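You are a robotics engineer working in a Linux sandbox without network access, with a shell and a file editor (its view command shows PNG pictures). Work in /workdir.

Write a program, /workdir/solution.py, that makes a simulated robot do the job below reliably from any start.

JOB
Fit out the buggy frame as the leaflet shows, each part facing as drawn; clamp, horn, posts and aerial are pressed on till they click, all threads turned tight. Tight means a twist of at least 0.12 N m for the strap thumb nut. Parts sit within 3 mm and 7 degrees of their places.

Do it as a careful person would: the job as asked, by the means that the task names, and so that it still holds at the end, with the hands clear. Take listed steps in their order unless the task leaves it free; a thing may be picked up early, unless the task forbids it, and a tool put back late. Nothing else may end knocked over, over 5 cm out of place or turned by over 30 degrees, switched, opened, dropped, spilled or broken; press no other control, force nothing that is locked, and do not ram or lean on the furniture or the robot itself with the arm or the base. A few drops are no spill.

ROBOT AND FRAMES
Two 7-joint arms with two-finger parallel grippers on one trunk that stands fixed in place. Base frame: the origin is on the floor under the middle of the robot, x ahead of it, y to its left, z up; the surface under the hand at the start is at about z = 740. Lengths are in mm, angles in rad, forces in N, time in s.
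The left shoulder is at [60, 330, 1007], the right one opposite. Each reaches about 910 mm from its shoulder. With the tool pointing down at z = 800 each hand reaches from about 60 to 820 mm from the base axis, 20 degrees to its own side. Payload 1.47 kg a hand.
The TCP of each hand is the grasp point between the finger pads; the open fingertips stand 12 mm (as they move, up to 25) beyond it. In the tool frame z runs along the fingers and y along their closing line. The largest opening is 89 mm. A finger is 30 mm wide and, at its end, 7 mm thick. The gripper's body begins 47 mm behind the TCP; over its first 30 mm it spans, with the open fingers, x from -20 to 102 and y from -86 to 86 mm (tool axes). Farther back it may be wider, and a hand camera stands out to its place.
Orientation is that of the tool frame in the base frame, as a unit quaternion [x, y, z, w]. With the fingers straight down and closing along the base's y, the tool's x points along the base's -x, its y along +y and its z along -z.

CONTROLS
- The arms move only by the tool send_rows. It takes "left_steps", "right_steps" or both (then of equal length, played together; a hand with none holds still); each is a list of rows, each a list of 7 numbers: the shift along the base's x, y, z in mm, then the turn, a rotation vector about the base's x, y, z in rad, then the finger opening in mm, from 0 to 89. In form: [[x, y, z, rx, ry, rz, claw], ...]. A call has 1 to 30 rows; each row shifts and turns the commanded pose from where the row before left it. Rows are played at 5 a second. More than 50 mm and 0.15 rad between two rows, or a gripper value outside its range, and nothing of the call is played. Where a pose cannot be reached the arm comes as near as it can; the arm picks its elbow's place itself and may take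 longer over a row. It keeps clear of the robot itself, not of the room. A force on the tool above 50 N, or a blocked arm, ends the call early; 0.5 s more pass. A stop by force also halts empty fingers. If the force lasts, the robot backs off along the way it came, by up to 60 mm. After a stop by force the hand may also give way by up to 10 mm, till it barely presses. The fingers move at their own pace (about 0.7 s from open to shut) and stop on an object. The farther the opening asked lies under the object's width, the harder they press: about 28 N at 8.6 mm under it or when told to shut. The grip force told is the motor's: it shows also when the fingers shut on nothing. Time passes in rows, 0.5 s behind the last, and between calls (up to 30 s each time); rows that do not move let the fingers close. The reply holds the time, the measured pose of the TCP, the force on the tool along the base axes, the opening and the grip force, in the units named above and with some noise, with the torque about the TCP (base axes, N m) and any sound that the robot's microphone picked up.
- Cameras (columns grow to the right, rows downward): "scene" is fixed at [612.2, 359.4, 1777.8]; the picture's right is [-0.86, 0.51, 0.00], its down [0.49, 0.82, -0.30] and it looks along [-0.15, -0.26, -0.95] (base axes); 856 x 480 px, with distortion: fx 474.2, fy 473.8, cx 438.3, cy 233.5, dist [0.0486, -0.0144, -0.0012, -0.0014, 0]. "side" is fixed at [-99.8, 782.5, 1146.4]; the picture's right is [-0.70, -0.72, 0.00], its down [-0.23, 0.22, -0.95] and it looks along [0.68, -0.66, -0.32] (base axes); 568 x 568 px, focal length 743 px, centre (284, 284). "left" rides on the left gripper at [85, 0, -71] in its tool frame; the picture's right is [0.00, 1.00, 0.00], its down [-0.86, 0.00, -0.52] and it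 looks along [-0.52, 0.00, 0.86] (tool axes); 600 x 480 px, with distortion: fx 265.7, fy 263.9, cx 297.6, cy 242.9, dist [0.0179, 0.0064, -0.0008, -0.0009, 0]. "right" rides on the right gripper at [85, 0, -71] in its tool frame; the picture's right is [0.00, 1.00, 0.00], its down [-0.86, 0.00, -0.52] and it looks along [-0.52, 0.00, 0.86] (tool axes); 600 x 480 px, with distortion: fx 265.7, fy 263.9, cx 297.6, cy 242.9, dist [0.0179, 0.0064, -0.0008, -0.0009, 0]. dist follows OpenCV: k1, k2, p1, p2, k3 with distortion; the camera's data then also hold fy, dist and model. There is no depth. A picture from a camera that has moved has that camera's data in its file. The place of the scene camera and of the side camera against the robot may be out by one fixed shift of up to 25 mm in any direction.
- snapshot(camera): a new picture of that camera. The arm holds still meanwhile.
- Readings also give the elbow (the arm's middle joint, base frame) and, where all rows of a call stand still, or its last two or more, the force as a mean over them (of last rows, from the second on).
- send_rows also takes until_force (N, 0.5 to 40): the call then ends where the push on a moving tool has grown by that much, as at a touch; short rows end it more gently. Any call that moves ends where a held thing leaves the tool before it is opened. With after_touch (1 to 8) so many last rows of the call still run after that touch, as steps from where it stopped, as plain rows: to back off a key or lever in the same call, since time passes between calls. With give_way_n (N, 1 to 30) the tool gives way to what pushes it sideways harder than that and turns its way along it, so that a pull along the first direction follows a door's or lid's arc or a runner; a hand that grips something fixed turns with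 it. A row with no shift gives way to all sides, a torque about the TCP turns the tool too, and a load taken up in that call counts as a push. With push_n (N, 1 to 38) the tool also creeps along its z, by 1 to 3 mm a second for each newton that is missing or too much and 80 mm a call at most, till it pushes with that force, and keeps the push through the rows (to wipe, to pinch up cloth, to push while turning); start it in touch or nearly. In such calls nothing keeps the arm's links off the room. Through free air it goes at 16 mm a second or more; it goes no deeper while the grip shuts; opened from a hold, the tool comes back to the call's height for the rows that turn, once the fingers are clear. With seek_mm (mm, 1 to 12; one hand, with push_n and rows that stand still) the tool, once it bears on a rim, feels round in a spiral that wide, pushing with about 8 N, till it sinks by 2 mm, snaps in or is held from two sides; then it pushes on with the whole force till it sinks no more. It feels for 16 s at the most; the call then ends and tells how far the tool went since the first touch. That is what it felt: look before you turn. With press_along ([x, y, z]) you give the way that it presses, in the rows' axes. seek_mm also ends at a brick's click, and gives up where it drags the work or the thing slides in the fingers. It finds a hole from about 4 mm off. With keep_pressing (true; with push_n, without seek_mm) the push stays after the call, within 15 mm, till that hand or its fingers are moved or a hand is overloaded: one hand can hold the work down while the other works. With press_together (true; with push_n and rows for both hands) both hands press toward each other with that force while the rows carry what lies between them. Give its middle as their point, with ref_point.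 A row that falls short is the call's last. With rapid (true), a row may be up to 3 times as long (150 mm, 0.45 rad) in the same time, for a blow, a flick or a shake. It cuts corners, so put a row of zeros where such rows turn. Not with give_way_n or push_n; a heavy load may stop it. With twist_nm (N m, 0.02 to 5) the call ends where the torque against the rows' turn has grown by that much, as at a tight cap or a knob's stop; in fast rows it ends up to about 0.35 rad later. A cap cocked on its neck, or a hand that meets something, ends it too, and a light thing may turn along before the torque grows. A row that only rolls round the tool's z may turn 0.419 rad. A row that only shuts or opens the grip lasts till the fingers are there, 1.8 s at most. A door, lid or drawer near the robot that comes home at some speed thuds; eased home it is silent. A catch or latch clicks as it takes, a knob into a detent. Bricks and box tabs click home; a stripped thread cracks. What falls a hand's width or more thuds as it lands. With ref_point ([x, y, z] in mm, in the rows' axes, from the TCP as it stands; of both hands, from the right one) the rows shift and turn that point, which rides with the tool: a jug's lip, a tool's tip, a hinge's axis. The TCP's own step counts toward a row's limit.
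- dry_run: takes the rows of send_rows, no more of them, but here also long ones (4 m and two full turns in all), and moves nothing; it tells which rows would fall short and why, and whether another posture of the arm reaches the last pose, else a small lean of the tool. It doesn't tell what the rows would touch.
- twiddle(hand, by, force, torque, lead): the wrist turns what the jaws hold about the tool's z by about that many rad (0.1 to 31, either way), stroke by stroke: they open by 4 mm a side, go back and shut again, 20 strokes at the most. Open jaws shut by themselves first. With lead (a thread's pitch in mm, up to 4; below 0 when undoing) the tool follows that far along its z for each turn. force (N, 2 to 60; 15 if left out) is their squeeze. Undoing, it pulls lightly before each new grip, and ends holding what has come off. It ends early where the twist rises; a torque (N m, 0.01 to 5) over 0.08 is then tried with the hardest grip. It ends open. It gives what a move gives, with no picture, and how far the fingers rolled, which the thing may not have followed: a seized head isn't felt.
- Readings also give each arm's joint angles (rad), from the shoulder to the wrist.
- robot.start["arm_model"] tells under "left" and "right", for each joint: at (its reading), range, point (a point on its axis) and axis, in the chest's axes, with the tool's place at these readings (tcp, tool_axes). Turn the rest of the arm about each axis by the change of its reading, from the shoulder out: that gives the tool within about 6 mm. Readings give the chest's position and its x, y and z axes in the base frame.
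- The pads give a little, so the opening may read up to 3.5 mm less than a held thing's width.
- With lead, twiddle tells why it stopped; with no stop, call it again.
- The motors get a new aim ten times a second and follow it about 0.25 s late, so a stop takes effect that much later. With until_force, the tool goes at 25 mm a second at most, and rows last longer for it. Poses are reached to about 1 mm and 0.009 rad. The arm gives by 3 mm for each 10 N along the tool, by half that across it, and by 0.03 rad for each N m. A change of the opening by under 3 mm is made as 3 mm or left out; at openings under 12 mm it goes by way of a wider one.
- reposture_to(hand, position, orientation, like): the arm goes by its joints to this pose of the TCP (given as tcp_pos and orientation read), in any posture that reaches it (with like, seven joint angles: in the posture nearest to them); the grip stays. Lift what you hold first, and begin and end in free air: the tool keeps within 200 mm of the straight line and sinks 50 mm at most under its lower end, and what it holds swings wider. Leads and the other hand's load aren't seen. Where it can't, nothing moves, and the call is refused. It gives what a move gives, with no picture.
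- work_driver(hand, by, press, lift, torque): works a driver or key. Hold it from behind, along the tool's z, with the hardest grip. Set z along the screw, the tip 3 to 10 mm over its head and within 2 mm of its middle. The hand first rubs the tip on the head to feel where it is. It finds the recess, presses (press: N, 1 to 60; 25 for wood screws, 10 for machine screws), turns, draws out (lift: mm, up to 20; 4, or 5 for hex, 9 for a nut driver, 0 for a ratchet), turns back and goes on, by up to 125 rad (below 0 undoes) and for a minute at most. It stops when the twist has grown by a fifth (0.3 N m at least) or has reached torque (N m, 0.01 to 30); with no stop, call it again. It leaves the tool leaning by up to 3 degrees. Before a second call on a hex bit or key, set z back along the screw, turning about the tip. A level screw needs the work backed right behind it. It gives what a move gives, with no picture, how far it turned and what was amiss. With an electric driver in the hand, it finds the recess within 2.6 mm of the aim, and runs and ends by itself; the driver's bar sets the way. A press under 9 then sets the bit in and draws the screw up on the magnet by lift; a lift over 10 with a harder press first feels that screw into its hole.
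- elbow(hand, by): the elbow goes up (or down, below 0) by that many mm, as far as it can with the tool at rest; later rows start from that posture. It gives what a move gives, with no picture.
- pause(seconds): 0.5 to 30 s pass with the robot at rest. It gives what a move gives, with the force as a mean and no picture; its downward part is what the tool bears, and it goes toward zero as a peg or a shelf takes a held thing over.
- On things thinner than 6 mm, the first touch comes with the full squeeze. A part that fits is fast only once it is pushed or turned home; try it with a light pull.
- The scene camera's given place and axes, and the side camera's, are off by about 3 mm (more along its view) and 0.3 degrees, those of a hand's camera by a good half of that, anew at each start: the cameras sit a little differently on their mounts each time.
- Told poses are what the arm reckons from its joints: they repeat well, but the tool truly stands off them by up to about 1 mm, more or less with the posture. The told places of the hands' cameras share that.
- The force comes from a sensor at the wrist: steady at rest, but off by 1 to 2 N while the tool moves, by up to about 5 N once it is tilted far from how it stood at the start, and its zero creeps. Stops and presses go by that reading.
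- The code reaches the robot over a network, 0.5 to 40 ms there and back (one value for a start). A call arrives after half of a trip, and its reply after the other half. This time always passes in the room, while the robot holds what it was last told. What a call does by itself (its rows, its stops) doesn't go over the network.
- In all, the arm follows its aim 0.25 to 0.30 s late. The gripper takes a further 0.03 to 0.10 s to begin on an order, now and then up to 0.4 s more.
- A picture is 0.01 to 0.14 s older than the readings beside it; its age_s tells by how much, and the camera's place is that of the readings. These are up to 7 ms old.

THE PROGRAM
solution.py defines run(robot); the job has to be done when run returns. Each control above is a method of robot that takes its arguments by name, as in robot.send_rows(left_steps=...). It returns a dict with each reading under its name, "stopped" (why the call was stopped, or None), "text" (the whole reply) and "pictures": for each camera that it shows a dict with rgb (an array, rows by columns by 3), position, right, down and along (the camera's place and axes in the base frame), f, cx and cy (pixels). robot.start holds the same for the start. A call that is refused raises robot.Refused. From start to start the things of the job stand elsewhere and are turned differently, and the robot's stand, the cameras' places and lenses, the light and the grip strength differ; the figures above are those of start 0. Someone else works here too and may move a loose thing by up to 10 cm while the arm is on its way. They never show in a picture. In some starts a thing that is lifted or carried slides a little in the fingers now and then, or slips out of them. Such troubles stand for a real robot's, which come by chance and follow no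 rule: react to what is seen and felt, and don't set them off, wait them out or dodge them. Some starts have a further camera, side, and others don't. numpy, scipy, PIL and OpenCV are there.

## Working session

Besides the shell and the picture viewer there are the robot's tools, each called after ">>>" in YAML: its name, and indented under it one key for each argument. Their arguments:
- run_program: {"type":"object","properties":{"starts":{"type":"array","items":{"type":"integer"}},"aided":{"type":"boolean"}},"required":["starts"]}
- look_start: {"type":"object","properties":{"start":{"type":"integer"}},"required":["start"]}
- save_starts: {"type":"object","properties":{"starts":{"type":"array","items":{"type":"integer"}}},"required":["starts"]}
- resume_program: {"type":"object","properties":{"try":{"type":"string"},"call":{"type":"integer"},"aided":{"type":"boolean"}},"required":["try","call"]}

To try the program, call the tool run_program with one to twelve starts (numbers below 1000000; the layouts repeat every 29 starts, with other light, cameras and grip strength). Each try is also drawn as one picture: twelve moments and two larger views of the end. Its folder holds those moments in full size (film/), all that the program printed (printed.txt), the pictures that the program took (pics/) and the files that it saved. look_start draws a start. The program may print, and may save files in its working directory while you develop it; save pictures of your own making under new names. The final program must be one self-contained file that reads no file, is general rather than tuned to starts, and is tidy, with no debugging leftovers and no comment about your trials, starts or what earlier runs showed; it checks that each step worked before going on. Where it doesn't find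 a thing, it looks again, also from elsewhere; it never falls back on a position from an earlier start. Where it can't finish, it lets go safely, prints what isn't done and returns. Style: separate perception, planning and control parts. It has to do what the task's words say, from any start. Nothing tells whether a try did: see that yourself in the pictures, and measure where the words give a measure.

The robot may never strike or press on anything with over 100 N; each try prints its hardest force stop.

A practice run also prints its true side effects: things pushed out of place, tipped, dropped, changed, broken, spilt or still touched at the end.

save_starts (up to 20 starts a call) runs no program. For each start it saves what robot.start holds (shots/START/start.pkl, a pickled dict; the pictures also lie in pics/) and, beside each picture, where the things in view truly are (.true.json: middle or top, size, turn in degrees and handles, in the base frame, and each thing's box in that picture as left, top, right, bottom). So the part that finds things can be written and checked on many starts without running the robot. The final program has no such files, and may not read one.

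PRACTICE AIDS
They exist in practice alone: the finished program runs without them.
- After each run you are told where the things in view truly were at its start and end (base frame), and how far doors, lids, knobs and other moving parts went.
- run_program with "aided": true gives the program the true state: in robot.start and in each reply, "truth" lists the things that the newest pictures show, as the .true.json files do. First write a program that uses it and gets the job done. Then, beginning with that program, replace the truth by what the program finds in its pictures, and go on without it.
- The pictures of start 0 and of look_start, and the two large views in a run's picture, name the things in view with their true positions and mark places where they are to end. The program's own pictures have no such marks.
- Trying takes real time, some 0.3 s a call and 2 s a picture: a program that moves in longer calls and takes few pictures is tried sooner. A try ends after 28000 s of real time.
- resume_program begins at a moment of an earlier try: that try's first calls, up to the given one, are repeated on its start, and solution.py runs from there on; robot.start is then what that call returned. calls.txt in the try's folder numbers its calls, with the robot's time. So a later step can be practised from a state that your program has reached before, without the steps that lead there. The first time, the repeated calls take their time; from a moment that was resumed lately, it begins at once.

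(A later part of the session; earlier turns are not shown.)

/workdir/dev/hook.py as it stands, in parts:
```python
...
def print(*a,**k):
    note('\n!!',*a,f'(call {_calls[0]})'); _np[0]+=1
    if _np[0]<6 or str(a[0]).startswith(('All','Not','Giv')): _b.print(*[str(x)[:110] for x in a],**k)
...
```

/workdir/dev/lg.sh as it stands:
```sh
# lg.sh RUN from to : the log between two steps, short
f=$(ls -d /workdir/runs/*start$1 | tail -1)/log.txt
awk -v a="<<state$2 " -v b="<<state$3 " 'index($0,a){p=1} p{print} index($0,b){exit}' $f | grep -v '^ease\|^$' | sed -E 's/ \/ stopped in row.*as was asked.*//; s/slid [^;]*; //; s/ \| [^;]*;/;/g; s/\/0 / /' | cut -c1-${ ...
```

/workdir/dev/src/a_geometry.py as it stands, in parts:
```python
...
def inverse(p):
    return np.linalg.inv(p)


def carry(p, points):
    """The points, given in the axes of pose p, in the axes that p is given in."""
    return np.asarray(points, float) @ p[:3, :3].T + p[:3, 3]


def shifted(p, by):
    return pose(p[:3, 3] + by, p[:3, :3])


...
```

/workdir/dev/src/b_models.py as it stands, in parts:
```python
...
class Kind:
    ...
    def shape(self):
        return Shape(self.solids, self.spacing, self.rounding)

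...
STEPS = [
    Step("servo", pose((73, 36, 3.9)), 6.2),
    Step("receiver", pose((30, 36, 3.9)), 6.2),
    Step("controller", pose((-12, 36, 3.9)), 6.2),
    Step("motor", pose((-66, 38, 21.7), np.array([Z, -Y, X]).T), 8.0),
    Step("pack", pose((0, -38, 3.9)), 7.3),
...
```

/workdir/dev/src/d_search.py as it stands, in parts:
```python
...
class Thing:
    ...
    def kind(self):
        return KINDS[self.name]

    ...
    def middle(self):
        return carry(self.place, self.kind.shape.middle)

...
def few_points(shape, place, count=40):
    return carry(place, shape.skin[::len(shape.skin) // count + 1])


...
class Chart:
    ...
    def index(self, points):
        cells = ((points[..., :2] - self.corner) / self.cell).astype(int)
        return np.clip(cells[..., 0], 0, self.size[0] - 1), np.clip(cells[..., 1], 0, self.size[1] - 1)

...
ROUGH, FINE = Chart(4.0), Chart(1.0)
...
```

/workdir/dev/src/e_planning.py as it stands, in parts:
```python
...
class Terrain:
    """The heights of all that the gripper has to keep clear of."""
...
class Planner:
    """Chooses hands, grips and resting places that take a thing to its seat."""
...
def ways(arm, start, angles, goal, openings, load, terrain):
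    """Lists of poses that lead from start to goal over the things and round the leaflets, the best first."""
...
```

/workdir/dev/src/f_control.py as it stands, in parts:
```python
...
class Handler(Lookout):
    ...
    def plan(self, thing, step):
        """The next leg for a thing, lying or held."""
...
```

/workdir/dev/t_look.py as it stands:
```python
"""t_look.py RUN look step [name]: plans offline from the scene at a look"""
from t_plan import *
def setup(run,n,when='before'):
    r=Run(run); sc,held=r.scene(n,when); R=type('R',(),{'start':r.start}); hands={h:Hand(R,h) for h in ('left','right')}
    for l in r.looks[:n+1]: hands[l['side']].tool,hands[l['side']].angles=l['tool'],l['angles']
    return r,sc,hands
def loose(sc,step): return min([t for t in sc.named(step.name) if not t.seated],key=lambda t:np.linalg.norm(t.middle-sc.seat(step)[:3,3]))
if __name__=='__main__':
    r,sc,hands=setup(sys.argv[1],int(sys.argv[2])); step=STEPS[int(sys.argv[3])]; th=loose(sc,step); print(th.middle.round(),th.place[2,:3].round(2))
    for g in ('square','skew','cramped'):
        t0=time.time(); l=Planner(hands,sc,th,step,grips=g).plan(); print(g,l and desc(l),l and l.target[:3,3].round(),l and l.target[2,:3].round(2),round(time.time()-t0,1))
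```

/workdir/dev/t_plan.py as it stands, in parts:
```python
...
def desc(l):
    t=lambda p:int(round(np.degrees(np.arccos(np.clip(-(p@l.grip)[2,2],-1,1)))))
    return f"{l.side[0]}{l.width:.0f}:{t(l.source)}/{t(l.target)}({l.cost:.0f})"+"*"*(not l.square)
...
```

>>> run_program:
  starts: [195,199,200,204,205,206,207,208,209,210]
  aided: true

```text
start 195: the program ran to its end; ended at 1231 s after 691 calls; force stops 0; side effects: none; picture: runs/043_start195/film.png
truly, at the start (base frame, mm): buggy motor middle [746.0, 202.0, 758.0], turned -9.0 degrees; speed controller middle [458.0, 185.0, 751.0], turned -126.0 degrees; receiver middle [451.0, 253.0, 749.0], turned -47.0 degrees; steering servo middle [427.0, -269.0, 762.0], turned -161.0 degrees; drive pack middle [453.0, 46.0, 751.0], turned 178.0 degrees; pack strap middle [488.0, -97.0, 749.0], turned -90.0 degrees; front buffer middle [509.0, 317.0, 749.0], turned 95.0 degrees; buffer brace middle [420.0, -123.0, 748.0], turned -26.0 degrees; short red damper stay middle [684.0, -272.0, 767.0], turned -90.0 degrees; tall blue damper stay middle [684.0, -328.0, 774.0], turned -90.0 degrees; motor clamp middle [629.0, 351.0, 748.0], turned 96.0 degrees; strap thumb nut middle [446.0, -19.0, 746.0], turned 157.0 degrees; body post middle [572.0, -269.0, 778.0], turned -90.0 degrees; strap thumb nut middle [813.0, -290.0, 746.0], turned 154.0 degrees; body post middle [572.0, -329.0, 778.0], turned -90.0 degrees; servo horn middle [610.0, -240.0, 749.0], turned 90.0 degrees
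truly, at the end (base frame, mm): buggy motor middle [667.0, 76.0, 762.0], turned -90.0 degrees; speed controller middle [665.0, 16.0, 755.0], turned 90.0 degrees; receiver middle [666.0, -26.0, 753.0], turned 90.0 degrees; steering servo middle [665.0, -69.0, 766.0], turned -90.0 degrees; drive pack middle [592.0, 4.0, 755.0], turned -90.0 degrees; pack strap middle [591.0, 3.0, 776.0], turned -90.0 degrees; front buffer middle [630.0, -185.0, 753.0], turned -90.0 degrees; buffer brace middle [631.0, -182.0, 770.0], turned 90.0 degrees; short red damper stay middle [630.0, -124.0, 789.0], turned -90.0 degrees; tall blue damper stay middle [629.0, 134.0, 796.0], turned -90.0 degrees; motor clamp middle [667.0, 70.0, 767.0], turned 90.0 degrees; strap thumb nut middle [592.0, -74.0, 779.0], turned -22.0 degrees; body post middle [658.0, -182.0, 797.0], turned -75.0 degrees; strap thumb nut middle [591.0, 82.0, 779.0], turned -71.0 degrees; body post middle [602.0, -182.0, 797.0], turned -46.0 degrees; servo horn middle [656.0, -80.0, 791.0], turned -87.0 degrees
controller: the fingers missed the controller
motor: the motor is not home
All parts are fitted.

start 199: the program ran to its end; ended at 1966 s after 1610 calls; force stops 0; side effects: bg clamp on the floor; picture: runs/043_start199/film.png
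truly, at the start (base frame, mm): buggy motor middle [452.0, 221.0, 758.0], turned -175.0 degrees; speed controller middle [339.0, 148.0, 751.0], turned 112.0 degrees; receiver middle [485.0, 279.0, 749.0], turned -46.0 degrees; steering servo middle [257.0, -160.0, 762.0], turned -175.0 degrees; drive pack middle [280.0, 32.0, 751.0], turned 106.0 degrees; pack strap middle [320.0, -167.0, 749.0], turned -81.0 degrees; front buffer middle [442.0, 159.0, 749.0], turned -91.0 degrees; buffer brace middle [319.0, -439.0, 748.0], turned 36.0 degrees; short red damper stay middle [550.0, -293.0, 767.0], turned -91.0 degrees; tall blue damper stay middle [549.0, -349.0, 774.0], turned -91.0 degrees; motor clamp middle [408.0, 302.0, 748.0], turned -153.0 degrees; strap thumb nut middle [303.0, -342.0, 746.0], turned -167.0 degrees; body post middle [438.0, -290.0, 778.0], turned -91.0 degrees; strap thumb nut middle [265.0, -296.0, 746.0], turned -83.0 degrees; body post middle [437.0, -350.0, 778.0], turned -91.0 degrees; servo horn middle [633.0, -260.0, 746.0], turned 38.0 degrees
truly, at the end (base frame, mm): buggy motor middle [518.0, 27.0, 762.0], turned -90.0 degrees; speed controller middle [515.0, -33.0, 755.0], turned 90.0 degrees; receiver middle [517.0, -76.0, 753.0], turned -90.0 degrees; steering servo middle [517.0, -118.0, 766.0], turned -90.0 degrees; drive pack middle [442.0, -46.0, 755.0], turned 90.0 degrees; pack strap middle [320.0, -167.0, 749.0], turned -81.0 degrees; front buffer middle [442.0, 159.0, 749.0], turned -91.0 degrees; buffer brace middle [319.0, -439.0, 748.0], turned 36.0 degrees; short red damper stay middle [550.0, -293.0, 767.0], turned -91.0 degrees; tall blue damper stay middle [549.0, -349.0, 774.0], turned -91.0 degrees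; motor clamp middle [620.0, 522.0, 8.0], turned 128.0 degrees; strap thumb nut middle [303.0, -342.0, 746.0], turned -167.0 degrees; body post middle [438.0, -290.0, 778.0], turned -91.0 degrees; strap thumb nut middle [265.0, -296.0, 746.0], turned -83.0 degrees; body post middle [437.0, -350.0, 778.0], turned -91.0 degrees; servo horn middle [508.0, -128.0, 791.0], turned -90.0 degrees
motor: the motor moved in the fingers
motor: the motor slipped
clamp: the clamp slipped
clamp: the clamp is not where it was
clamp: the clamp is not found
Giving up: the clamp could not be fitted.
Not done: clamp, buffer, strap, brace, nut, tall stay, short stay, post, aerial.

start 200: the program ran to its end; ended at 1136 s after 615 calls; force stops 0; side effects: none; picture: runs/043_start200/film.png
truly, at the start (base frame, mm): buggy motor middle [562.0, 347.0, 762.0], turned 92.0 degrees; speed controller middle [378.0, 332.0, 751.0], turned -130.0 degrees; receiver middle [657.0, 203.0, 749.0], turned -89.0 degrees; steering servo middle [276.0, -122.0, 762.0], turned -115.0 degrees; drive pack middle [278.0, 1.0, 751.0], turned 90.0 degrees; pack strap middle [342.0, -92.0, 749.0], turned -84.0 degrees; front buffer middle [407.0, 223.0, 749.0], turned -94.0 degrees; buffer brace middle [286.0, 164.0, 748.0], turned 28.0 degrees; short red damper stay middle [554.0, -256.0, 767.0], turned -88.0 degrees; tall blue damper stay middle [557.0, -312.0, 774.0], turned -88.0 degrees; motor clamp middle [459.0, 313.0, 748.0], turned -147.0 degrees; strap thumb nut middle [291.0, -222.0, 746.0], turned 12.0 degrees; body post middle [442.0, -259.0, 778.0], turned -88.0 degrees; strap thumb nut middle [604.0, -97.0, 746.0], turned -106.0 degrees; body post middle [445.0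, -319.0, 778.0], turned -88.0 degrees; servo horn middle [296.0, -323.0, 746.0], turned -54.0 degrees
truly, at the end (base frame, mm): buggy motor middle [518.0, 76.0, 762.0], turned -91.0 degrees; speed controller middle [515.0, 15.0, 755.0], turned -90.0 degrees; receiver middle [515.0, -27.0, 753.0], turned 90.0 degrees; steering servo middle [514.0, -70.0, 766.0], turned -91.0 degrees; drive pack middle [441.0, 4.0, 755.0], turned -91.0 degrees; pack strap middle [440.0, 5.0, 776.0], turned 89.0 degrees; front buffer middle [477.0, -185.0, 753.0], turned -91.0 degrees; buffer brace middle [477.0, -183.0, 770.0], turned -91.0 degrees; short red damper stay middle [478.0, -125.0, 789.0], turned 90.0 degrees; tall blue damper stay middle [480.0, 134.0, 796.0], turned 89.0 degrees; motor clamp middle [518.0, 69.0, 767.0], turned 89.0 degrees; strap thumb nut middle [442.0, 82.0, 779.0], turned -55.0 degrees; body post middle [505.0, -183.0, 797.0], turned 120.0 degrees; strap thumb nut middle [440.0, -74.0, 779.0], turned 90.0 degrees; body post middle [449.0, -182.0, 797.0], turned -87.0 degrees; servo horn middle [505.0, -80.0, 791.0], turned -93.0 degrees
motor: the motor is not home
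short stay: the short stay moved in the fingers
All parts are fitted.

start 204: the program ran to its end; ended at 1130 s after 623 calls; force stops 0; side effects: none; picture: runs/043_start204/film.png
truly, at the start (base frame, mm): buggy motor middle [833.0, 365.0, 758.0], turned 89.0 degrees; speed controller middle [370.0, 271.0, 751.0], turned -37.0 degrees; receiver middle [437.0, 260.0, 749.0], turned 170.0 degrees; steering servo middle [360.0, -138.0, 762.0], turned -55.0 degrees; drive pack middle [389.0, 171.0, 751.0], turned -28.0 degrees; pack strap middle [444.0, -62.0, 749.0], turned -84.0 degrees; front buffer middle [544.0, 280.0, 749.0], turned -97.0 degrees; buffer brace middle [364.0, -25.0, 748.0], turned 67.0 degrees; short red damper stay middle [640.0, -199.0, 767.0], turned -92.0 degrees; tall blue damper stay middle [639.0, -255.0, 774.0], turned -92.0 degrees; motor clamp middle [459.0, 364.0, 748.0], turned -150.0 degrees; strap thumb nut middle [358.0, -245.0, 746.0], turned 149.0 degrees; body post middle [528.0, -194.0, 778.0], turned -92.0 degrees; strap thumb nut middle [777.0, -207.0, 746.0], turned 180.0 degrees; body post middle [527.0, -254.0, 778.0], turned -92.0 degrees; servo horn middle [376.0, 55.0, 746.0], turned 135.0 degrees
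truly, at the end (base frame, mm): buggy motor middle [614.0, 129.0, 762.0], turned -89.0 degrees; speed controller middle [613.0, 68.0, 755.0], turned -89.0 degrees; receiver middle [614.0, 26.0, 753.0], turned 91.0 degrees; steering servo middle [615.0, -17.0, 766.0], turned -89.0 degrees; drive pack middle [539.0, 54.0, 755.0], turned -89.0 degrees; pack strap middle [540.0, 54.0, 776.0], turned -89.0 degrees; front buffer middle [582.0, -133.0, 753.0], turned -89.0 degrees; buffer brace middle [581.0, -130.0, 770.0], turned 91.0 degrees; short red damper stay middle [580.0, -73.0, 789.0], turned -88.0 degrees; tall blue damper stay middle [575.0, 185.0, 796.0], turned -89.0 degrees; motor clamp middle [614.0, 122.0, 767.0], turned 91.0 degrees; strap thumb nut middle [541.0, -24.0, 779.0], turned -25.0 degrees; body post middle [610.0, -130.0, 797.0], turned -35.0 degrees; strap thumb nut middle [538.0, 132.0, 779.0], turned -54.0 degrees; body post middle [554.0, -131.0, 797.0], turned 135.0 degrees; servo horn middle [606.0, -27.0, 791.0], turned -90.0 degrees
All parts are fitted.

start 205: the program ran to its end; ended at 1168 s after 671 calls; force stops 0; side effects: none; picture: runs/043_start205/film.png
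truly, at the start (base frame, mm): buggy motor middle [835.0, 135.0, 758.0], turned 49.0 degrees; speed controller middle [471.0, 152.0, 751.0], turned 175.0 degrees; receiver middle [562.0, 224.0, 749.0], turned 117.0 degrees; steering servo middle [345.0, -397.0, 762.0], turned 101.0 degrees; drive pack middle [428.0, 45.0, 751.0], turned -84.0 degrees; pack strap middle [431.0, -195.0, 749.0], turned 82.0 degrees; front buffer middle [330.0, -34.0, 749.0], turned 173.0 degrees; buffer brace middle [367.0, -205.0, 748.0], turned -14.0 degrees; short red damper stay middle [665.0, -382.0, 767.0], turned -94.0 degrees; tall blue damper stay middle [661.0, -438.0, 774.0], turned -94.0 degrees; motor clamp middle [353.0, 85.0, 748.0], turned -156.0 degrees; strap thumb nut middle [314.0, -137.0, 746.0], turned -30.0 degrees; body post middle [553.0, -372.0, 778.0], turned -94.0 degrees; strap thumb nut middle [441.0, -337.0, 746.0], turned -30.0 degrees; body post middle [549.0, -432.0, 778.0], turned -94.0 degrees; servo horn middle [476.0, -319.0, 746.0], turned 178.0 degrees
truly, at the end (base frame, mm): buggy motor middle [616.0, -23.0, 762.0], turned -90.0 degrees; speed controller middle [614.0, -83.0, 755.0], turned 90.0 degrees; receiver middle [614.0, -125.0, 753.0], turned 90.0 degrees; steering servo middle [614.0, -168.0, 766.0], turned -90.0 degrees; drive pack middle [540.0, -95.0, 755.0], turned 90.0 degrees; pack strap middle [541.0, -94.0, 776.0], turned 90.0 degrees; front buffer middle [578.0, -284.0, 753.0], turned -90.0 degrees; buffer brace middle [578.0, -281.0, 770.0], turned -90.0 degrees; short red damper stay middle [578.0, -223.0, 789.0], turned -90.0 degrees; tall blue damper stay middle [579.0, 35.0, 796.0], turned -90.0 degrees; motor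 clamp middle [617.0, -29.0, 767.0], turned -90.0 degrees; strap thumb nut middle [541.0, -17.0, 779.0], turned 120.0 degrees; body post middle [606.0, -281.0, 797.0], turned -170.0 degrees; strap thumb nut middle [540.0, -173.0, 779.0], turned -39.0 degrees; body post middle [550.0, -281.0, 797.0], turned -125.0 degrees; servo horn middle [605.0, -178.0, 791.0], turned -89.0 degrees
motor: the motor is not home
clamp: the clamp is not home
All parts are fitted.

start 206: the program ran to its end; ended at 1465 s after 1039 calls; force stops 0; side effects: none; picture: runs/043_start206/film.png
truly, at the start (base frame, mm): buggy motor middle [452.0, 378.0, 758.0], turned 171.0 degrees; speed controller middle [514.0, 315.0, 751.0], turned 4.0 degrees; receiver middle [293.0, 73.0, 749.0], turned -170.0 degrees; steering servo middle [290.0, -114.0, 762.0], turned -6.0 degrees; drive pack middle [335.0, 238.0, 751.0], turned -168.0 degrees; pack strap middle [362.0, -3.0, 749.0], turned -95.0 degrees; front buffer middle [732.0, 380.0, 749.0], turned 60.0 degrees; buffer brace middle [298.0, -18.0, 748.0], turned -20.0 degrees; short red damper stay middle [592.0, -152.0, 767.0], turned -86.0 degrees; tall blue damper stay middle [596.0, -208.0, 774.0], turned -86.0 degrees; motor clamp middle [314.0, 385.0, 748.0], turned 51.0 degrees; strap thumb nut middle [771.0, -198.0, 746.0], turned -63.0 degrees; body post middle [481.0, -158.0, 778.0], turned -86.0 degrees; strap thumb nut middle [399.0, -178.0, 748.0], turned 150.0 degrees; body post middle [485.0, -217.0, 778.0], turned -86.0 degrees; servo horn middle [683.0, -209.0, 746.0], turned -69.0 degrees
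truly, at the end (base frame, mm): buggy motor middle [565.0, 177.0, 762.0], turned -90.0 degrees; speed controller middle [566.0, 117.0, 755.0], turned -90.0 degrees; receiver middle [566.0, 75.0, 753.0], turned 90.0 degrees; steering servo middle [566.0, 32.0, 766.0], turned -90.0 degrees; drive pack middle [335.0, 238.0, 751.0], turned -168.0 degrees; pack strap middle [362.0, -3.0, 749.0], turned -95.0 degrees; front buffer middle [732.0, 380.0, 749.0], turned 60.0 degrees; buffer brace middle [298.0, -18.0, 748.0], turned -20.0 degrees; short red damper stay middle [592.0, -152.0, 767.0], turned -86.0 degrees; tall blue damper stay middle [596.0, -208.0, 774.0], turned -86.0 degrees; motor clamp middle [314.0, 385.0, 748.0], turned 51.0 degrees; strap thumb nut middle [771.0, -198.0, 746.0], turned -63.0 degrees; body post middle [481.0, -158.0, 778.0], turned -86.0 degrees; strap thumb nut middle [399.0, -178.0, 748.0], turned 150.0 degrees; body post middle [485.0, -217.0, 778.0], turned -86.0 degrees; servo horn middle [683.0, -209.0, 746.0], turned -69.0 degrees
motor: the motor is not home
motor: the motor slipped
motor: the motor is not found
motor: the motor is not found
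motor: the motor is not found
Giving up: the motor could not be fitted.
Not done: motor, pack, horn, clamp, buffer, strap, brace, nut, tall stay, short stay, post, aerial.

start 207: the program ran to its end; ended at 1233 s after 690 calls; force stops 0; side effects: none; picture: runs/043_start207/film.png
truly, at the start (base frame, mm): buggy motor middle [484.0, 304.0, 763.0], turned 162.0 degrees; speed controller middle [350.0, 114.0, 751.0], turned 75.0 degrees; receiver middle [372.0, -36.0, 749.0], turned 77.0 degrees; steering servo middle [343.0, -89.0, 762.0], turned 110.0 degrees; drive pack middle [440.0, 90.0, 751.0], turned -86.0 degrees; pack strap middle [438.0, -97.0, 749.0], turned -90.0 degrees; front buffer middle [475.0, 205.0, 749.0], turned -95.0 degrees; buffer brace middle [359.0, -215.0, 748.0], turned -28.0 degrees; short red damper stay middle [630.0, -242.0, 767.0], turned -89.0 degrees; tall blue damper stay middle [631.0, -298.0, 774.0], turned -89.0 degrees; motor clamp middle [359.0, 213.0, 748.0], turned -12.0 degrees; strap thumb nut middle [783.0, -350.0, 746.0], turned -179.0 degrees; body post middle [518.0, -242.0, 778.0], turned -89.0 degrees; strap thumb nut middle [380.0, -312.0, 746.0], turned 126.0 degrees; body post middle [519.0, -302.0, 778.0], turned -89.0 degrees; servo horn middle [752.0, -248.0, 746.0], turned 83.0 degrees
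truly, at the end (base frame, mm): buggy motor middle [627.0, 70.0, 762.0], turned -93.0 degrees; speed controller middle [622.0, 10.0, 755.0], turned 88.0 degrees; receiver middle [620.0, -32.0, 753.0], turned 88.0 degrees; steering servo middle [618.0, -75.0, 766.0], turned -92.0 degrees; drive pack middle [547.0, 1.0, 755.0], turned 87.0 degrees; pack strap middle [547.0, 1.0, 776.0], turned -93.0 degrees; front buffer middle [577.0, -189.0, 753.0], turned -92.0 degrees; buffer brace middle [576.0, -186.0, 770.0], turned -93.0 degrees; short red damper stay middle [580.0, -128.0, 789.0], turned 87.0 degrees; tall blue damper stay middle [590.0, 130.0, 796.0], turned 87.0 degrees; motor clamp middle [626.0, 64.0, 767.0], turned 88.0 degrees; strap thumb nut middle [550.0, 79.0, 779.0], turned -157.0 degrees; body post middle [605.0, -188.0, 797.0], turned 163.0 degrees; strap thumb nut middle [543.0, -77.0, 779.0], turned -36.0 degrees; body post middle [549.0, -185.0, 797.0], turned 133.0 degrees; servo horn middle [609.0, -85.0, 791.0], turned -92.0 degrees
motor: the motor is not home
All parts are fitted.

start 208: the program ran to its end; ended at 1627 s after 997 calls; force stops 0; side effects: none; picture: runs/043_start208/film.png
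truly, at the start (base frame, mm): buggy motor middle [485.0, 250.0, 758.0], turned -53.0 degrees; speed controller middle [746.0, 294.0, 751.0], turned 60.0 degrees; receiver middle [424.0, 166.0, 749.0], turned -30.0 degrees; steering servo middle [359.0, -273.0, 762.0], turned -166.0 degrees; drive pack middle [344.0, 150.0, 751.0], turned -76.0 degrees; pack strap middle [444.0, -103.0, 749.0], turned -93.0 degrees; front buffer middle [491.0, 330.0, 749.0], turned 85.0 degrees; buffer brace middle [359.0, -111.0, 748.0], turned 144.0 degrees; short red damper stay middle [650.0, -253.0, 767.0], turned -90.0 degrees; tall blue damper stay middle [650.0, -309.0, 774.0], turned -90.0 degrees; motor clamp middle [443.0, 82.0, 748.0], turned 23.0 degrees; strap thumb nut middle [340.0, 34.0, 746.0], turned -115.0 degrees; body post middle [538.0, -251.0, 778.0], turned -90.0 degrees; strap thumb nut middle [428.0, -251.0, 746.0], turned -65.0 degrees; body post middle [538.0, -311.0, 778.0], turned -90.0 degrees; servo horn middle [567.0, -219.0, 746.0], turned -1.0 degrees
truly, at the end (base frame, mm): buggy motor middle [614.0, 77.0, 762.0], turned -89.0 degrees; speed controller middle [612.0, 17.0, 755.0], turned 90.0 degrees; receiver middle [612.0, -25.0, 753.0], turned 90.0 degrees; steering servo middle [612.0, -69.0, 766.0], turned -90.0 degrees; drive pack middle [539.0, 5.0, 755.0], turned -90.0 degrees; pack strap middle [538.0, 4.0, 776.0], turned 91.0 degrees; front buffer middle [578.0, -183.0, 753.0], turned -90.0 degrees; buffer brace middle [577.0, -181.0, 770.0], turned -90.0 degrees; short red damper stay middle [577.0, -124.0, 789.0], turned -90.0 degrees; tall blue damper stay middle [576.0, 135.0, 796.0], turned 90.0 degrees; motor clamp middle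 [614.0, 71.0, 767.0], turned 91.0 degrees; strap thumb nut middle [538.0, 82.0, 779.0], turned -100.0 degrees; body post middle [606.0, -181.0, 797.0], turned -143.0 degrees; strap thumb nut middle [539.0, -74.0, 779.0], turned 115.0 degrees; body post middle [550.0, -181.0, 797.0], turned -117.0 degrees; servo horn middle [603.0, -78.0, 791.0], turned -91.0 degrees
motor: the motor is not home
horn: the fingers missed the horn
horn: the fingers missed the horn
aerial: the aerial does not click
aerial: the aerial does not click
All parts are fitted.

start 209: the program ran to its end; ended at 1265 s after 704 calls; force stops 0; side effects: none; picture: runs/043_start209/film.png
truly, at the start (base frame, mm): buggy motor middle [766.0, 420.0, 760.0], turned -108.0 degrees; speed controller middle [453.0, 297.0, 751.0], turned 101.0 degrees; receiver middle [483.0, -31.0, 749.0], turned -170.0 degrees; steering servo middle [414.0, 46.0, 762.0], turned -90.0 degrees; drive pack middle [482.0, 82.0, 751.0], turned -94.0 degrees; pack strap middle [390.0, -269.0, 749.0], turned 97.0 degrees; front buffer middle [601.0, 364.0, 749.0], turned 111.0 degrees; buffer brace middle [471.0, -113.0, 748.0], turned -135.0 degrees; short red damper stay middle [807.0, -220.0, 767.0], turned -89.0 degrees; tall blue damper stay middle [809.0, -276.0, 774.0], turned -89.0 degrees; motor clamp middle [631.0, 270.0, 748.0], turned 51.0 degrees; strap thumb nut middle [579.0, -198.0, 746.0], turned -25.0 degrees; body post middle [695.0, -221.0, 778.0], turned -89.0 degrees; strap thumb nut middle [402.0, -107.0, 746.0], turned 90.0 degrees; body post middle [697.0, -281.0, 778.0], turned -89.0 degrees; servo horn middle [518.0, -174.0, 746.0], turned 68.0 degrees
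truly, at the end (base frame, mm): buggy motor middle [668.0, 131.0, 762.0], turned -91.0 degrees; speed controller middle [665.0, 70.0, 755.0], turned -91.0 degrees; receiver middle [665.0, 28.0, 753.0], turned 89.0 degrees; steering servo middle [664.0, -15.0, 766.0], turned -91.0 degrees; drive pack middle [591.0, 59.0, 755.0], turned -91.0 degrees; pack strap middle [590.0, 60.0, 776.0], turned 89.0 degrees; front buffer middle [626.0, -130.0, 753.0], turned -91.0 degrees; buffer brace middle [626.0, -128.0, 770.0], turned -91.0 degrees; short red damper stay middle [626.0, -69.0, 789.0], turned -91.0 degrees; tall blue damper stay middle [630.0, 188.0, 796.0], turned 90.0 degrees; motor clamp middle [668.0, 124.0, 767.0], turned 89.0 degrees; strap thumb nut middle [589.0, -19.0, 779.0], turned 165.0 degrees; body post middle [654.0, -128.0, 797.0], turned -179.0 degrees; strap thumb nut middle [592.0, 137.0, 779.0], turned 103.0 degrees; body post middle [598.0, -127.0, 797.0], turned 152.0 degrees; servo horn middle [655.0, -25.0, 791.0], turned -90.0 degrees
tall stay: the right hand fell short
All parts are fitted.

start 210: the program ran to its end; ended at 1544 s after 1249 calls; force stops 0; side effects: none; picture: runs/043_start210/film.png
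truly, at the start (base frame, mm): buggy motor middle [475.0, 410.0, 758.0], turned 92.0 degrees; speed controller middle [559.0, 428.0, 751.0], turned -11.0 degrees; receiver middle [500.0, 321.0, 749.0], turned -175.0 degrees; steering servo middle [522.0, -220.0, 762.0], turned 103.0 degrees; drive pack middle [512.0, 190.0, 751.0], turned -90.0 degrees; pack strap middle [535.0, -9.0, 749.0], turned -86.0 degrees; front buffer middle [622.0, 315.0, 749.0], turned -91.0 degrees; buffer brace middle [451.0, -2.0, 748.0], turned 22.0 degrees; short red damper stay middle [750.0, -153.0, 767.0], turned -90.0 degrees; tall blue damper stay middle [750.0, -209.0, 774.0], turned -90.0 degrees; motor clamp middle [439.0, 239.0, 748.0], turned 52.0 degrees; strap thumb nut middle [443.0, -98.0, 746.0], turned 112.0 degrees; body post middle [638.0, -151.0, 778.0], turned -90.0 degrees; strap thumb nut middle [487.0, -134.0, 746.0], turned 78.0 degrees; body post middle [638.0, -211.0, 778.0], turned -90.0 degrees; servo horn middle [875.0, -267.0, 746.0], turned -30.0 degrees
truly, at the end (base frame, mm): buggy motor middle [718.0, 178.0, 762.0], turned -90.0 degrees; speed controller middle [716.0, 118.0, 755.0], turned 90.0 degrees; receiver middle [717.0, 75.0, 753.0], turned -90.0 degrees; steering servo middle [716.0, 32.0, 766.0], turned -90.0 degrees; drive pack middle [642.0, 106.0, 755.0], turned 90.0 degrees; pack strap middle [535.0, -9.0, 749.0], turned -86.0 degrees; front buffer middle [622.0, 315.0, 749.0], turned -91.0 degrees; buffer brace middle [451.0, -2.0, 748.0], turned 22.0 degrees; short red damper stay middle [750.0, -153.0, 767.0], turned -90.0 degrees; tall blue damper stay middle [750.0, -209.0, 774.0], turned -90.0 degrees; motor clamp middle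 [439.0, 239.0, 748.0], turned 52.0 degrees; strap thumb nut middle [443.0, -98.0, 746.0], turned 112.0 degrees; body post middle [638.0, -151.0, 778.0], turned -90.0 degrees; strap thumb nut middle [487.0, -134.0, 746.0], turned 78.0 degrees; body post middle [638.0, -211.0, 778.0], turned -90.0 degrees; servo horn middle [706.0, 22.0, 792.0], turned -89.0 degrees
motor: the motor is not home
horn: the horn is not home
horn: the left hand fell short
horn: the right hand fell short
horn: the right hand fell short
Giving up: the horn could not be fitted.
Not done: horn, clamp, buffer, strap, brace, nut, tall stay, short stay, post, aerial.
```

```bash
cd /workdir; W=210 bash dev/lg.sh 206 2 3 | head -40; echo ------; W=210 bash dev/lg.sh 199 5 6 | head -40
```

```text
<<state2 call 105 clock 175.1 real 287 cpu 41>>
#29 lying 0.38 -0.6 0.1 0.0; TRUE [ 0.6  0.1 -0. ] tilt 0/90 yaw 171.0/-9
== motor: left w36.0 last True square True cost 1.4 t=178.8 [0, 0] grip 36.0 False
weight 2.1 #30 held 0.24 0.3 0.1 0.0; TRUE [ 0.8  0.1 -0.2] tilt 0/90 yaw 171.0/171
#31 frame 0.63 -0.1 -1.0 0.2; held 0.39 0.8 0.0 -0.1; TRUE [-0.6 -0.4 -0.2] tilt 1/90 yaw -90.0/-90
#32 frame 0.66 0.1 0.3 0.0; held 0.48 0.1 -0.0 -0.0; TRUE [-0.3  0.  -0.5] tilt 1/90 yaw -90.0/-90
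over [-0.3 -0.3] rubs 6.7 down [-0.4 -0.   0.3]
#33 frame 0.74 0.1 1.7 -0.1; seated 0.63 -2.5 -1.9 0.1; TRUE [-0.3 -0.  -0. ] tilt 7/90 yaw -90.0/90
#34 seated 0.64 -2.6 -2.7 0.1; TRUE [-0.2  0.8 -0. ] tilt 7/90 yaw -90.0/90
!! motor: the motor is not home (call 131)
#35 #36 studied 0.71 -0.3 0.9 1.3; TRUE [ 0.1 -0.1 -1.3] tilt 7/92 yaw -90.0/90
#37 lying 0.65 0.5 0.2 0.0; TRUE [-0.4 -0.3 -1.3] tilt 7/92 yaw -90.0/89
== motor: left w36.0 last True square True cost 1.2 t=213.1 [2, 0] grip 35.7 False
weight 1.9 [call 145 send_rows stopped: stopped in row 2 (left hand): the held thing left the tool; the commanded pose is now the measured one]
!! motor: the motor slipped (call 145)
still 0.0 #38 #39 #40 #41 #42 #43 #44 #45 #46 #47 #48 #49 #50 #51 #52 
!! motor: the motor is not found (call 195)
#53 #54 #55 #56 #57 #58 #59 #60 #61 #62 #63 #64 #65 #66 #67 
!! motor: the motor is not found (call 245)
#68 #69 #70 unwound [ 0.3   0.04  0.24  1.85 -0.    1.26  2.63] 
#71 #72 #73 #74 #75 #76 #77 #78 #79 #80 #81 #82 
!! motor: the motor is not found (call 300)
#83 #84 #85 unwound [ 0.44  0.04  0.1   1.85 -0.    1.26  2.64] 
#86 #87 #88 #89 #90 #91 #92 #93 #94 #95 #96 #97 
!! motor: the motor is not found (call 356)
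#98 #99 #100 #101 #102 #103 #104 #105 #106 #107 #108 #109 #110 #111 #112 
!! motor: the motor is not found (call 413)
#113 #114 unwound [ 0.32 -0.11  0.03  2.    0.    1.24  2.96] 
#115 #116 #117 #118 #119 #120 #121 #122 #123 #124 #125 #126 #127 
!! motor: the motor is not found (call 471)
#128 #129 #130 unwound [0.42 0.03 0.12 1.85 0.   1.26 2.63] 
#131 #132 #133 #134 #135 #136 #137 #138 #139 #140 #141 #142 
!! motor: the motor is not found (call 528)
#143 #144 unwound [ 0.33 -0.11  0.02  2.01  0.    1.24  2.97] 
#145 #146 #147 #148 #149 #150 #151 #152 #153 #154 #155 #156 #157 
!! motor: the motor is not found (call 586)
#158 #159 #160 unwound [ 0.3   0.04  0.24  1.85 -0.01  1.26  2.64] 
#161 #162 #163 #164 #165 #166 #167 #168 #169 #170 #171 #172 
!! motor: the motor is not found (call 643)
#173 #174 #175 #176 #177 #178 #179 #180 #181 #182 #183 #184 #185 #186 #187 
------
<<state5 call 256 clock 377.6 real 508 cpu 57>>
#62 lying 0.83 2.2 0.8 0.0; TRUE [-2.1 -1.   0.2] tilt 90/90 yaw -153.0/-157
== clamp: right w59.6 last False square True cost 9.7 t=390.5 [30, 60] grip 60.0 False
weight 0.6 #63 held 0.77 -0.5 0.4 -0.0; TRUE [-3.4 -1.2  0.4] tilt 90/90 yaw -57.0/-157
[call 268 heard thud]
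[call 268 send_rows stopped: stopped in row 4 (right hand): the held thing left the tool; the commanded pose is now the measured one]
!! clamp: the clamp slipped (call 268)
still 0.0 #64 #65 #66 #67 #68 unwound [ 0.63 -0.24  0.03  2.14  0.01  1.24  2.22] 
#69 #70 #71 #72 #73 #74 #75 #76 #77 #78 hunted clamp [ 417. -468.  770.] 0.45
#79 #80 studied True 0.44 TRUE [ 184.3  984.6 -744. ] tilt 90/91 yaw 128.0/90
hunted clamp [ 526. -470.  748.] 0.44
#81 #82 studied False 0.44 TRUE [  94.1  992.1 -739.8] tilt 90/90 yaw 128.0/-90
hunted clamp [ 508. -455.  748.] 0.36
#83 #84 studied False 0.36 TRUE [ 112.1  977.5 -739.8] tilt 90/90 yaw 128.0/-96
#85 #86 
!! clamp: the clamp is not where it was (call 359)
#87 hunted clamp [ 524. -469.  748.] 0.4
#88 #89 studied False 0.4 TRUE [  95.8  990.5 -739.8] tilt 90/90 yaw 128.0/-90
#90 hunted clamp [ 532. -468.  770.] 0.45
#91 #92 studied False 0.45 TRUE [  88.   990.4 -761.8] tilt 90/90 yaw 128.0/175
#93 hunted clamp [ 483. -460.  748.] 0.42
#94 #95 studied False 0.42 TRUE [ 137.3  982.3 -739.8] tilt 90/90 yaw 128.0/89
#96 #97 #98 #99 #100 #101 #102 #103 #104 #105 #106 #107 hunted clamp [ 437. -468.  748.] 0.44
#108 #109 studied False 0.44 TRUE [ 183.4  990.1 -739.8] tilt 90/90 yaw 128.0/-90
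!! clamp: the clamp is not found (call 435)
#110 hunted clamp [ 531. -472.  770.] 0.41
#111 #112 studied False 0.41 TRUE [  88.6  993.8 -761.8] tilt 90/90 yaw 128.0/176
#113 hunted clamp [ 436. -460.  748.] 0.39
#114 #115 studied False 0.39 TRUE [ 184.1  982.5 -739.8] tilt 90/90 yaw 128.0/90
#116 hunted clamp [ 522. -468.  748.] 0.42
#117 #118 studied False 0.42 TRUE [  97.6  990.1 -739.8] tilt 90/90 yaw 128.0/-94
#119 #120 #121 #122 #123 #124 #125 #126 #127 #128 #129 #130 hunted clamp [ 401. -474.  763.] 0.38
#131 #132 studied False 0.38 TRUE [ 218.7  996.4 -754.7] tilt 90 yaw 128.0/175
!! clamp: the clamp is not found (call 513)
#133 #134 hunted clamp [ 523. -468.  748.] 0.41
#135 #136 studied False 0.41 TRUE [  96.8  990.  -739.8] tilt 90/90 yaw 128.0/-92
#137 hunted clamp [ 529. -469.  748.] 0.45
#138 #139 studied False 0.45 TRUE [  90.6  990.9 -739.8] tilt 90/90 yaw 128.0/-92
#140 #141 #142 #143 #144 #145 #146 #147 #148 #149 #150 #151 hunted clamp [ 437. -460.  748.] 0.46
#152 #153 studied False 0.46 TRUE [ 183.4  982.1 -739.8] tilt 90/90 yaw 128.0/90
```

```bash
cd /workdir; W=230 bash dev/lg.sh 210 4 5 | head -70
```

```text
<<state4 call 181 clock 274.1 real 379 cpu 43>>
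#47 lying 0.82 0.5 -1.3 -0.0; TRUE [0.8 1.1 0.5] tilt 90/90 yaw -30.0/51
#48 lying 0.82 0.5 0.5 -0.0; TRUE [0.3 0.7 0.5] tilt 90/90 yaw -30.0/51
== horn: right w20.0 last False square False cost 11.8 t=299.8 [35, 35] grip 13.2 False
weight 0.2 #49 held 0.48 1.0 0.8 0.0; TRUE [-0.  -0.6  0. ] tilt 90/90 yaw -22.0/52
#50 held 0.46 -0.0 0.3 -0.0; TRUE [-1.6 -0.2 -0.4] tilt 90/90 yaw -73.0/0
put [0.5 0.1 1. ]
#51 #52 rests 0.8 [ 0.99  0.15 -0.  ] TRUE [0.4 0.4 0.5] tilt 90/90 yaw -75.0/6
#53 lying 0.82 0.5 1.0 -0.1; TRUE [-0.1 -0.6  0.5] tilt 90/90 yaw -75.0/6
== horn: left w31.8 last False square True cost 14.1 t=344.8 [0, 67] grip 32.1 False
weight 0.2 #54 held 0.75 -0.0 0.1 0.0; TRUE [-0.8 -1.1  0.7] tilt 90/90 yaw -75.0/6
#55 held 0.79 -0.0 0.0 0.0; TRUE [ 0.2 -1.1  0.3] tilt 23/23 yaw 30.0/30
put [-0.2 -0.3 -0.3]
#56 #57 rests 0.83 [-0.17  0.38  0.91] TRUE [-0.1 -0.4  0.3] tilt 23/24 yaw 31.0/30
#58 lying 0.75 0.1 0.1 -0.1; TRUE [-0.2 -0.5  0.3] tilt 23/24 yaw 31.0/28
== horn: left w13.9 last True square True cost 6.9 t=382.3 [34, 10] grip 14.1 False
weight 0.0 #59 held 0.75 -0.9 -0.3 -0.0; TRUE [ 0.2 -2.1  0.4] tilt 22/24 yaw 32.0/29
#60 frame 0.60 0.5 0.0 -0.4; held 0.73 0.7 0.3 -0.0; TRUE [-0.   0.   0.7] tilt 3/1 yaw -88.0/-89
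#61 frame 0.59 0.0 -0.1 0.0; held 0.71 0.0 0.1 -0.0; TRUE [ 0.  -0.5 -0.1] tilt 4/1 yaw -90.0/-90
over [ 0.1 -0.2] down [ 0.5 -0.1  2.3]
(3N -0.2) (7N -0.3) (10N -0.4) press [-0.1 -0.2 -0.4] [-2.6, 1.5, 10.4] False
#62 frame 0.57 0.1 -0.0 -0.1; seated 0.76 -0.0 2.3 0.0; TRUE [ 0.2 -0.8  0.5] tilt 6 yaw -103.0/-103
#63 seated 0.80 -0.1 2.4 -0.2; TRUE [ 0.3 -0.9  0.6] tilt 6/5 yaw -103.0/-103
#64 frame 0.68 -0.8 0.2 0.2; TRUE [ 0.3 -0.9  0.6] tilt 6/5 yaw -103.0/-103
!! horn: the horn is not home (call 266)
#65 #66 studied 0.80 0.0 -0.1 -0.0; TRUE [ 0.3 -0.8  0.6] tilt 6/5 yaw -103.0/-103
#67 lying 0.76 -0.3 0.1 0.0; TRUE [ 0.6 -0.9  0.6] tilt 6/5 yaw -103.0/-103
== horn: left w13.9 last True square True cost 4.6 t=427.9 [22, 20] grip 14.1 False
weight 0.3 #68 held 0.66 -0.0 0.1 -0.0; TRUE [ 0.3 -0.8  0.3] tilt 6/6 yaw -104.0/-104
#69 frame 0.58 1.0 -0.1 -0.2; held 0.63 -0.1 -0.1 -0.0; TRUE [ 0.3 -1.2  0.5] tilt 2 yaw -90.0/-90
#70 frame 0.53 -0.1 -0.2 0.1; held 0.81 0.0 -0.1 -0.0; TRUE [-0.1 -1.3 -0.3] tilt 1 yaw -90.0/-90
#71 frame 0.44 0.2 0.1 0.0; held 0.90 -0.0 -0.0 -0.0; TRUE [ 0.4 -1.1  0.1] tilt 1 yaw -90.0/-90
over [0.1 0.7] down [ 0.6 -0.6  2.6]
(3N -0.2) (7N -0.2) (10N -0.4) press [-0.2 -0.3 -0.4] [-3.1, 1.7, 10.0] False
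#72 frame 0.63 -0.3 0.2 0.0; seated 0.73 -1.0 0.4 0.0; TRUE [-0.2 -1.   0.2] tilt 6 yaw -95.0/-94
route False unwound [ 0.3   0.04  0.24  1.85 -0.01  1.26 -2.57] 
route False short [726.  19. 853.] [ 0.  0. -1.] [709.  25. 864.] 0.02 [ 0.39  1.23  0.26  0.42 -0.25  1.5  -3.06] left hand out of reach, approached as far as the arm can: row 8 (row 8: joint 7 at its end (1 is at the shoulder); 
!! horn: the left hand fell short (call 334)
#73 #74 studied 0.80 0.5 -1.6 0.1; TRUE [-0.7  0.6  0.2] tilt 6 yaw -95.0/-93
#75 lying 0.66 0.0 -0.0 0.0; TRUE [-0.8  0.6  0.2] tilt 6 yaw -95.0/-94
== horn: right w13.9 last True square True cost 4.7 t=488.9 [10, 10] grip 14.1 False
weight 0.1 #76 held 0.63 -0.3 -0.0 -0.0; TRUE [ 0.   0.4 -0.2] tilt 2 yaw -95.0/-95
#77 frame 0.54 -0.5 -1.4 0.1; held 0.49 0.0 0.1 0.0; TRUE [-0.1  1.  -0.1] tilt 3 yaw -91.0/-90
#78 frame 0.51 -0.1 -0.2 -0.0; held 0.43 0.2 0.1 -0.0; TRUE [-0.5  0.6 -0.1] tilt 3/1 yaw -90.0/-90
#79 frame 0.49 0.2 0.1 -0.0; held 0.50 -0.0 0.1 -0.0; TRUE [-0.2  1.3  0.3] tilt 3 yaw -90.0/-90
#80 frame 0.48 -0.3 -0.2 0.0; held 0.68 0.0 0.0 -0.0; TRUE [-0.9  1.   0.4] tilt 2 yaw -90.0/-90
over [-0.2  0.2] down [0.  0.2 1.7]
(4N 0.0) (7N -0.1) (10N -0.2) press [ 0.2  0.1 -0.2] [0.5, -0.3, 9.8] False
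#81 frame 0.58 0.0 0.1 0.2; seated 0.73 0.0 0.0 0.0; TRUE [-0.6  0.8  0.4] tilt 0 yaw -90.0/-89
route False unwound [ 0.44  0.04  0.1   1.85 -0.    1.26  0.52] 
route False short [725.  27. 854.] [ 0.  0. -1.] [688.  11. 879.] 0.41 [ 0.54  1.22 -0.21  0.38  0.2   1.54  2.7 ] right hand out of reach, approached as far as the arm can: row 18 (row 18: the arm is stretched; short by 15.0 mm a
!! horn: the right hand fell short (call 407)
#82 #83 studied 0.80 0.4 0.9 -0.0; TRUE [-1.  -0.2  0.5] tilt 0 yaw -90.0/-90
#84 lying 0.70 -0.4 -1.1 -0.0; TRUE [-0.6  1.   0.5] tilt 0 yaw -90.0/-89
== horn: right w13.9 last True square True cost 12.9 t=561.1 [10, 10] grip 14.1 False
weight 0.4 #85 held 0.79 -0.4 0.7 -0.0; TRUE [-1.2 -0.2  0. ] tilt 0 yaw -92.0/-91
#86 frame 0.55 1.1 -0.5 0.2; held 0.81 0.2 -0.3 -0.0; TRUE [0.  0.7 0.2] tilt 1/1 yaw -91.0/-91
#87 frame 0.50 0.2 0.1 -0.0; held 0.69 -0.0 -0.1 -0.0; TRUE [-0.1  0.2  0.2] tilt 1 yaw -91.0/-90
over [-0.3 -0.2] down [-0.1  0.   1.8]
(5N -0.1) (8N -0.3) (11N -0.4) press [-0.3  0.1 -0.4] [-0.9, -1.3, 10.9] False
#88 frame 0.64 0.1 0.2 -0.4; seated 0.79 -0.5 0.6 0.0; TRUE [-0.4  0.4  0.8] tilt 5 yaw -92.0/-93
route False unwound [ 0.52  0.04  0.02  1.85 -0.    1.26 -2.64] 
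route False short [727.  27. 853.] [ 0.  0. -1.] [686.  22. 852.] 0.01 [ 0.6   1.27 -0.48  0.4   0.46  1.51  3.08] right hand out of reach, approached as far as the arm can: row 15 (row 15: joint 7 at its end (1 is at the shoulder
!! horn: the right hand fell short (call 478)
#89 #90 studied 0.80 -0.8 1.4 0.0; TRUE [ 0.4 -1.   0.8] tilt 5 yaw -92.0/-93
#91 lying 0.71 0.3 -0.1 0.0; TRUE [ 0.1 -0.9  0.7] tilt 5 yaw -92.0/-91
== horn: left w13.9 last True square True cost 12.1 t=630.5 [10, 10] grip 14.1 False
weight 0.2 #92 held 0.58 -0.4 -0.2 -0.0; TRUE [-0.6 -1.1  0.6] tilt 1/1 yaw -88.0/-90
#93 frame 0.62 -0.5 1.5 -0.3; held 0.57 0.1 0.1 -0.0; TRUE [-1.  -1.   0.9] tilt 1/1 yaw -89.0/-90
#94 frame 0.57 -0.3 -0.0 -0.0; held 0.50 -0.2 0.0 -0.0; TRUE [-0.5 -1.3  0.7] tilt 1/1 yaw -89.0/-90
```

```bash
cd /workdir; export OMP_NUM_THREADS=1 OPENBLAS_NUM_THREADS=1; cat > dev/t_199.py <<'E'
from t_look import *
r,sc,hands=setup('043_start199',62,'after'); step=STEPS[6]; th=loose(sc,step)
print(hands['left'].arm.low,hands['left'].arm.high)
for n in (61,62,63,64): print(n,r.looks[n]['side'],r.looks[n]['tool'][:3,3].round(),r.looks[n]['tool'][:3,2].round(2))
l=Planner(hands,sc,th,step).plan(); print(desc(l),th.middle.round(),l.target[:3,3].round())
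ys=ROUGH.centres[sc.top>0]; print('table',ys.min(0),ys.max(0), [ (x,ROUGH.centres[ROUGH.index(np.array([x,0.]))[0]][sc.top[ROUGH.index(np.array([x,0.]))[0]]>0][:,1].max()) for x in (300,400,500,600,700)])
h=hands[l.side]; h.tool=r.looks[63]['tool']; h.angles=r.looks[63]['angles']; hold=r.looks[63]['after']['hold']
goal=shifted(l.target,30*Z)@inverse(hold)
w=next(ways(h.arm,h.tool,h.angles,goal,[60],few_points(th.kind.shape,hold,150),Terrain(sc,th)))
for t in w: print(carry(t@hold,th.kind.shape.middle).round(),t[:3,2].round(2))
print(sc.lost, r.looks[64]['before']['held'])
E
timeout 200 python3 dev/t_199.py; sed -n 262,272p runs/043_start199/calls.txt; grep -h -B1 -A3 "left the tool" runs/0{38,41,43}*/log.txt | grep -o "stopped in row [0-9]*\|hunted.*\|weight.*stopped:\|heard thud" | cut -c1-60 | tr '\n' ';' | sed 's/stopped in/\n/g' | cut -c1-150
```

```text
[-2.934 -1.905 -2.934  0.068 -2.934 -1.538 -2.934] [2.934 1.939 2.934 3.039 2.934 2.987 2.934]
61 right [ 526. -124.  859.] [ 0.  0. -1.]
62 right [370. 284. 816.] [ 0.46  0.19 -0.87]
63 right [400. 300. 812.] [ 0.46  0.19 -0.86]
64 right [378. 242. 899.] [ 0.15  0.26 -0.95]
r60:30/60(10) [410. 303. 748.] [314.  74. 740.]
table [ 202. -758.] [902. 330.] [(300, np.float64(330.0)), (400, np.float64(330.0)), (500, np.float64(330.0)), (600, np.float64(330.0)), (700, np.float64(330.0))]
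[409. 304. 829.] [ 0.46  0.19 -0.86]
[409. 304. 865.] [ 0.46  0.19 -0.86]
[404. 292. 865.] [ 0.41  0.23 -0.88]
[399. 279. 865.] [ 0.36  0.27 -0.89]
[393. 266. 864.] [ 0.31  0.31 -0.9 ]
[388. 254. 864.] [ 0.25  0.35 -0.9 ]
[383. 241. 864.] [ 0.2   0.39 -0.9 ]
[377. 228. 865.] [ 0.14  0.42 -0.89]
[372. 216. 865.] [ 0.09  0.46 -0.88]
[366. 203. 865.] [ 0.04  0.49 -0.87]
[361. 190. 866.] [-0.02  0.53 -0.85]
[356. 178. 866.] [-0.07  0.56 -0.82]
[350. 165. 867.] [-0.12  0.59 -0.8 ]
[345. 152. 867.] [-0.17  0.62 -0.76]
[340. 139. 868.] [-0.22  0.65 -0.73]
[335. 126. 869.] [-0.27  0.67 -0.69]
[329. 113. 870.] [-0.31  0.7  -0.65]
[324. 100. 871.] [-0.35  0.72 -0.6 ]
[319.  87. 872.] [-0.39  0.74 -0.55]
[314.  74. 873.] [-0.43  0.75 -0.5 ]
[314.  74. 833.] [-0.43  0.75 -0.5 ]
[314.  74. 793.] [-0.43  0.75 -0.5 ]
{'motor': [array([502.382,  29.025, 840.191])], 'horn': [], 'clamp': [array([401.861, 284.916, 864.365]), array([ 435.732, -462.639,  752.033])]} None
262 394.7 s send_rows
263 396.5 s send_rows
264 397.8 s send_rows
265 398.8 s send_rows
266 398.8 s snapshot
267 399.2 s dry_run
268 400.7 s send_rows
269 401.7 s send_rows
270 401.8 s dry_run
271 403.4 s send_rows
272 403.4 s snapshot
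heard thud;
 row 13;hunted nut [436.  21. 746.] 0.85;weight 3.5 [call 143 send_rows stopped:;
 row 2;hunted pack [445.  90. 751.] 0.82;heard thud;
 row 2;hunted clamp [341. 216. 748.] 0.69;weight 1.0 [call 290 send_rows stopped:;
 row 2;hunted clamp [417.  60. 748.] 0.76;
 row 4;
 row 4;weight 0.6 [call 113 send_rows stopped:;
 row 2;hunted controller [494. 132. 752.] 0.44;heard thud;
 row 6;hunted controller [660. 179. 751.] 0.63;weight 0.2 [call 619 send_rows stopped:;
 row 2;hunted short stay [ 651. -185.  742.] 0.77;
 row 4;hunted motor [525.  27. 762.] 0.47;heard thud;
 row 4;weight 1.9 [call 145 send_rows stopped:;
 row 2;
```

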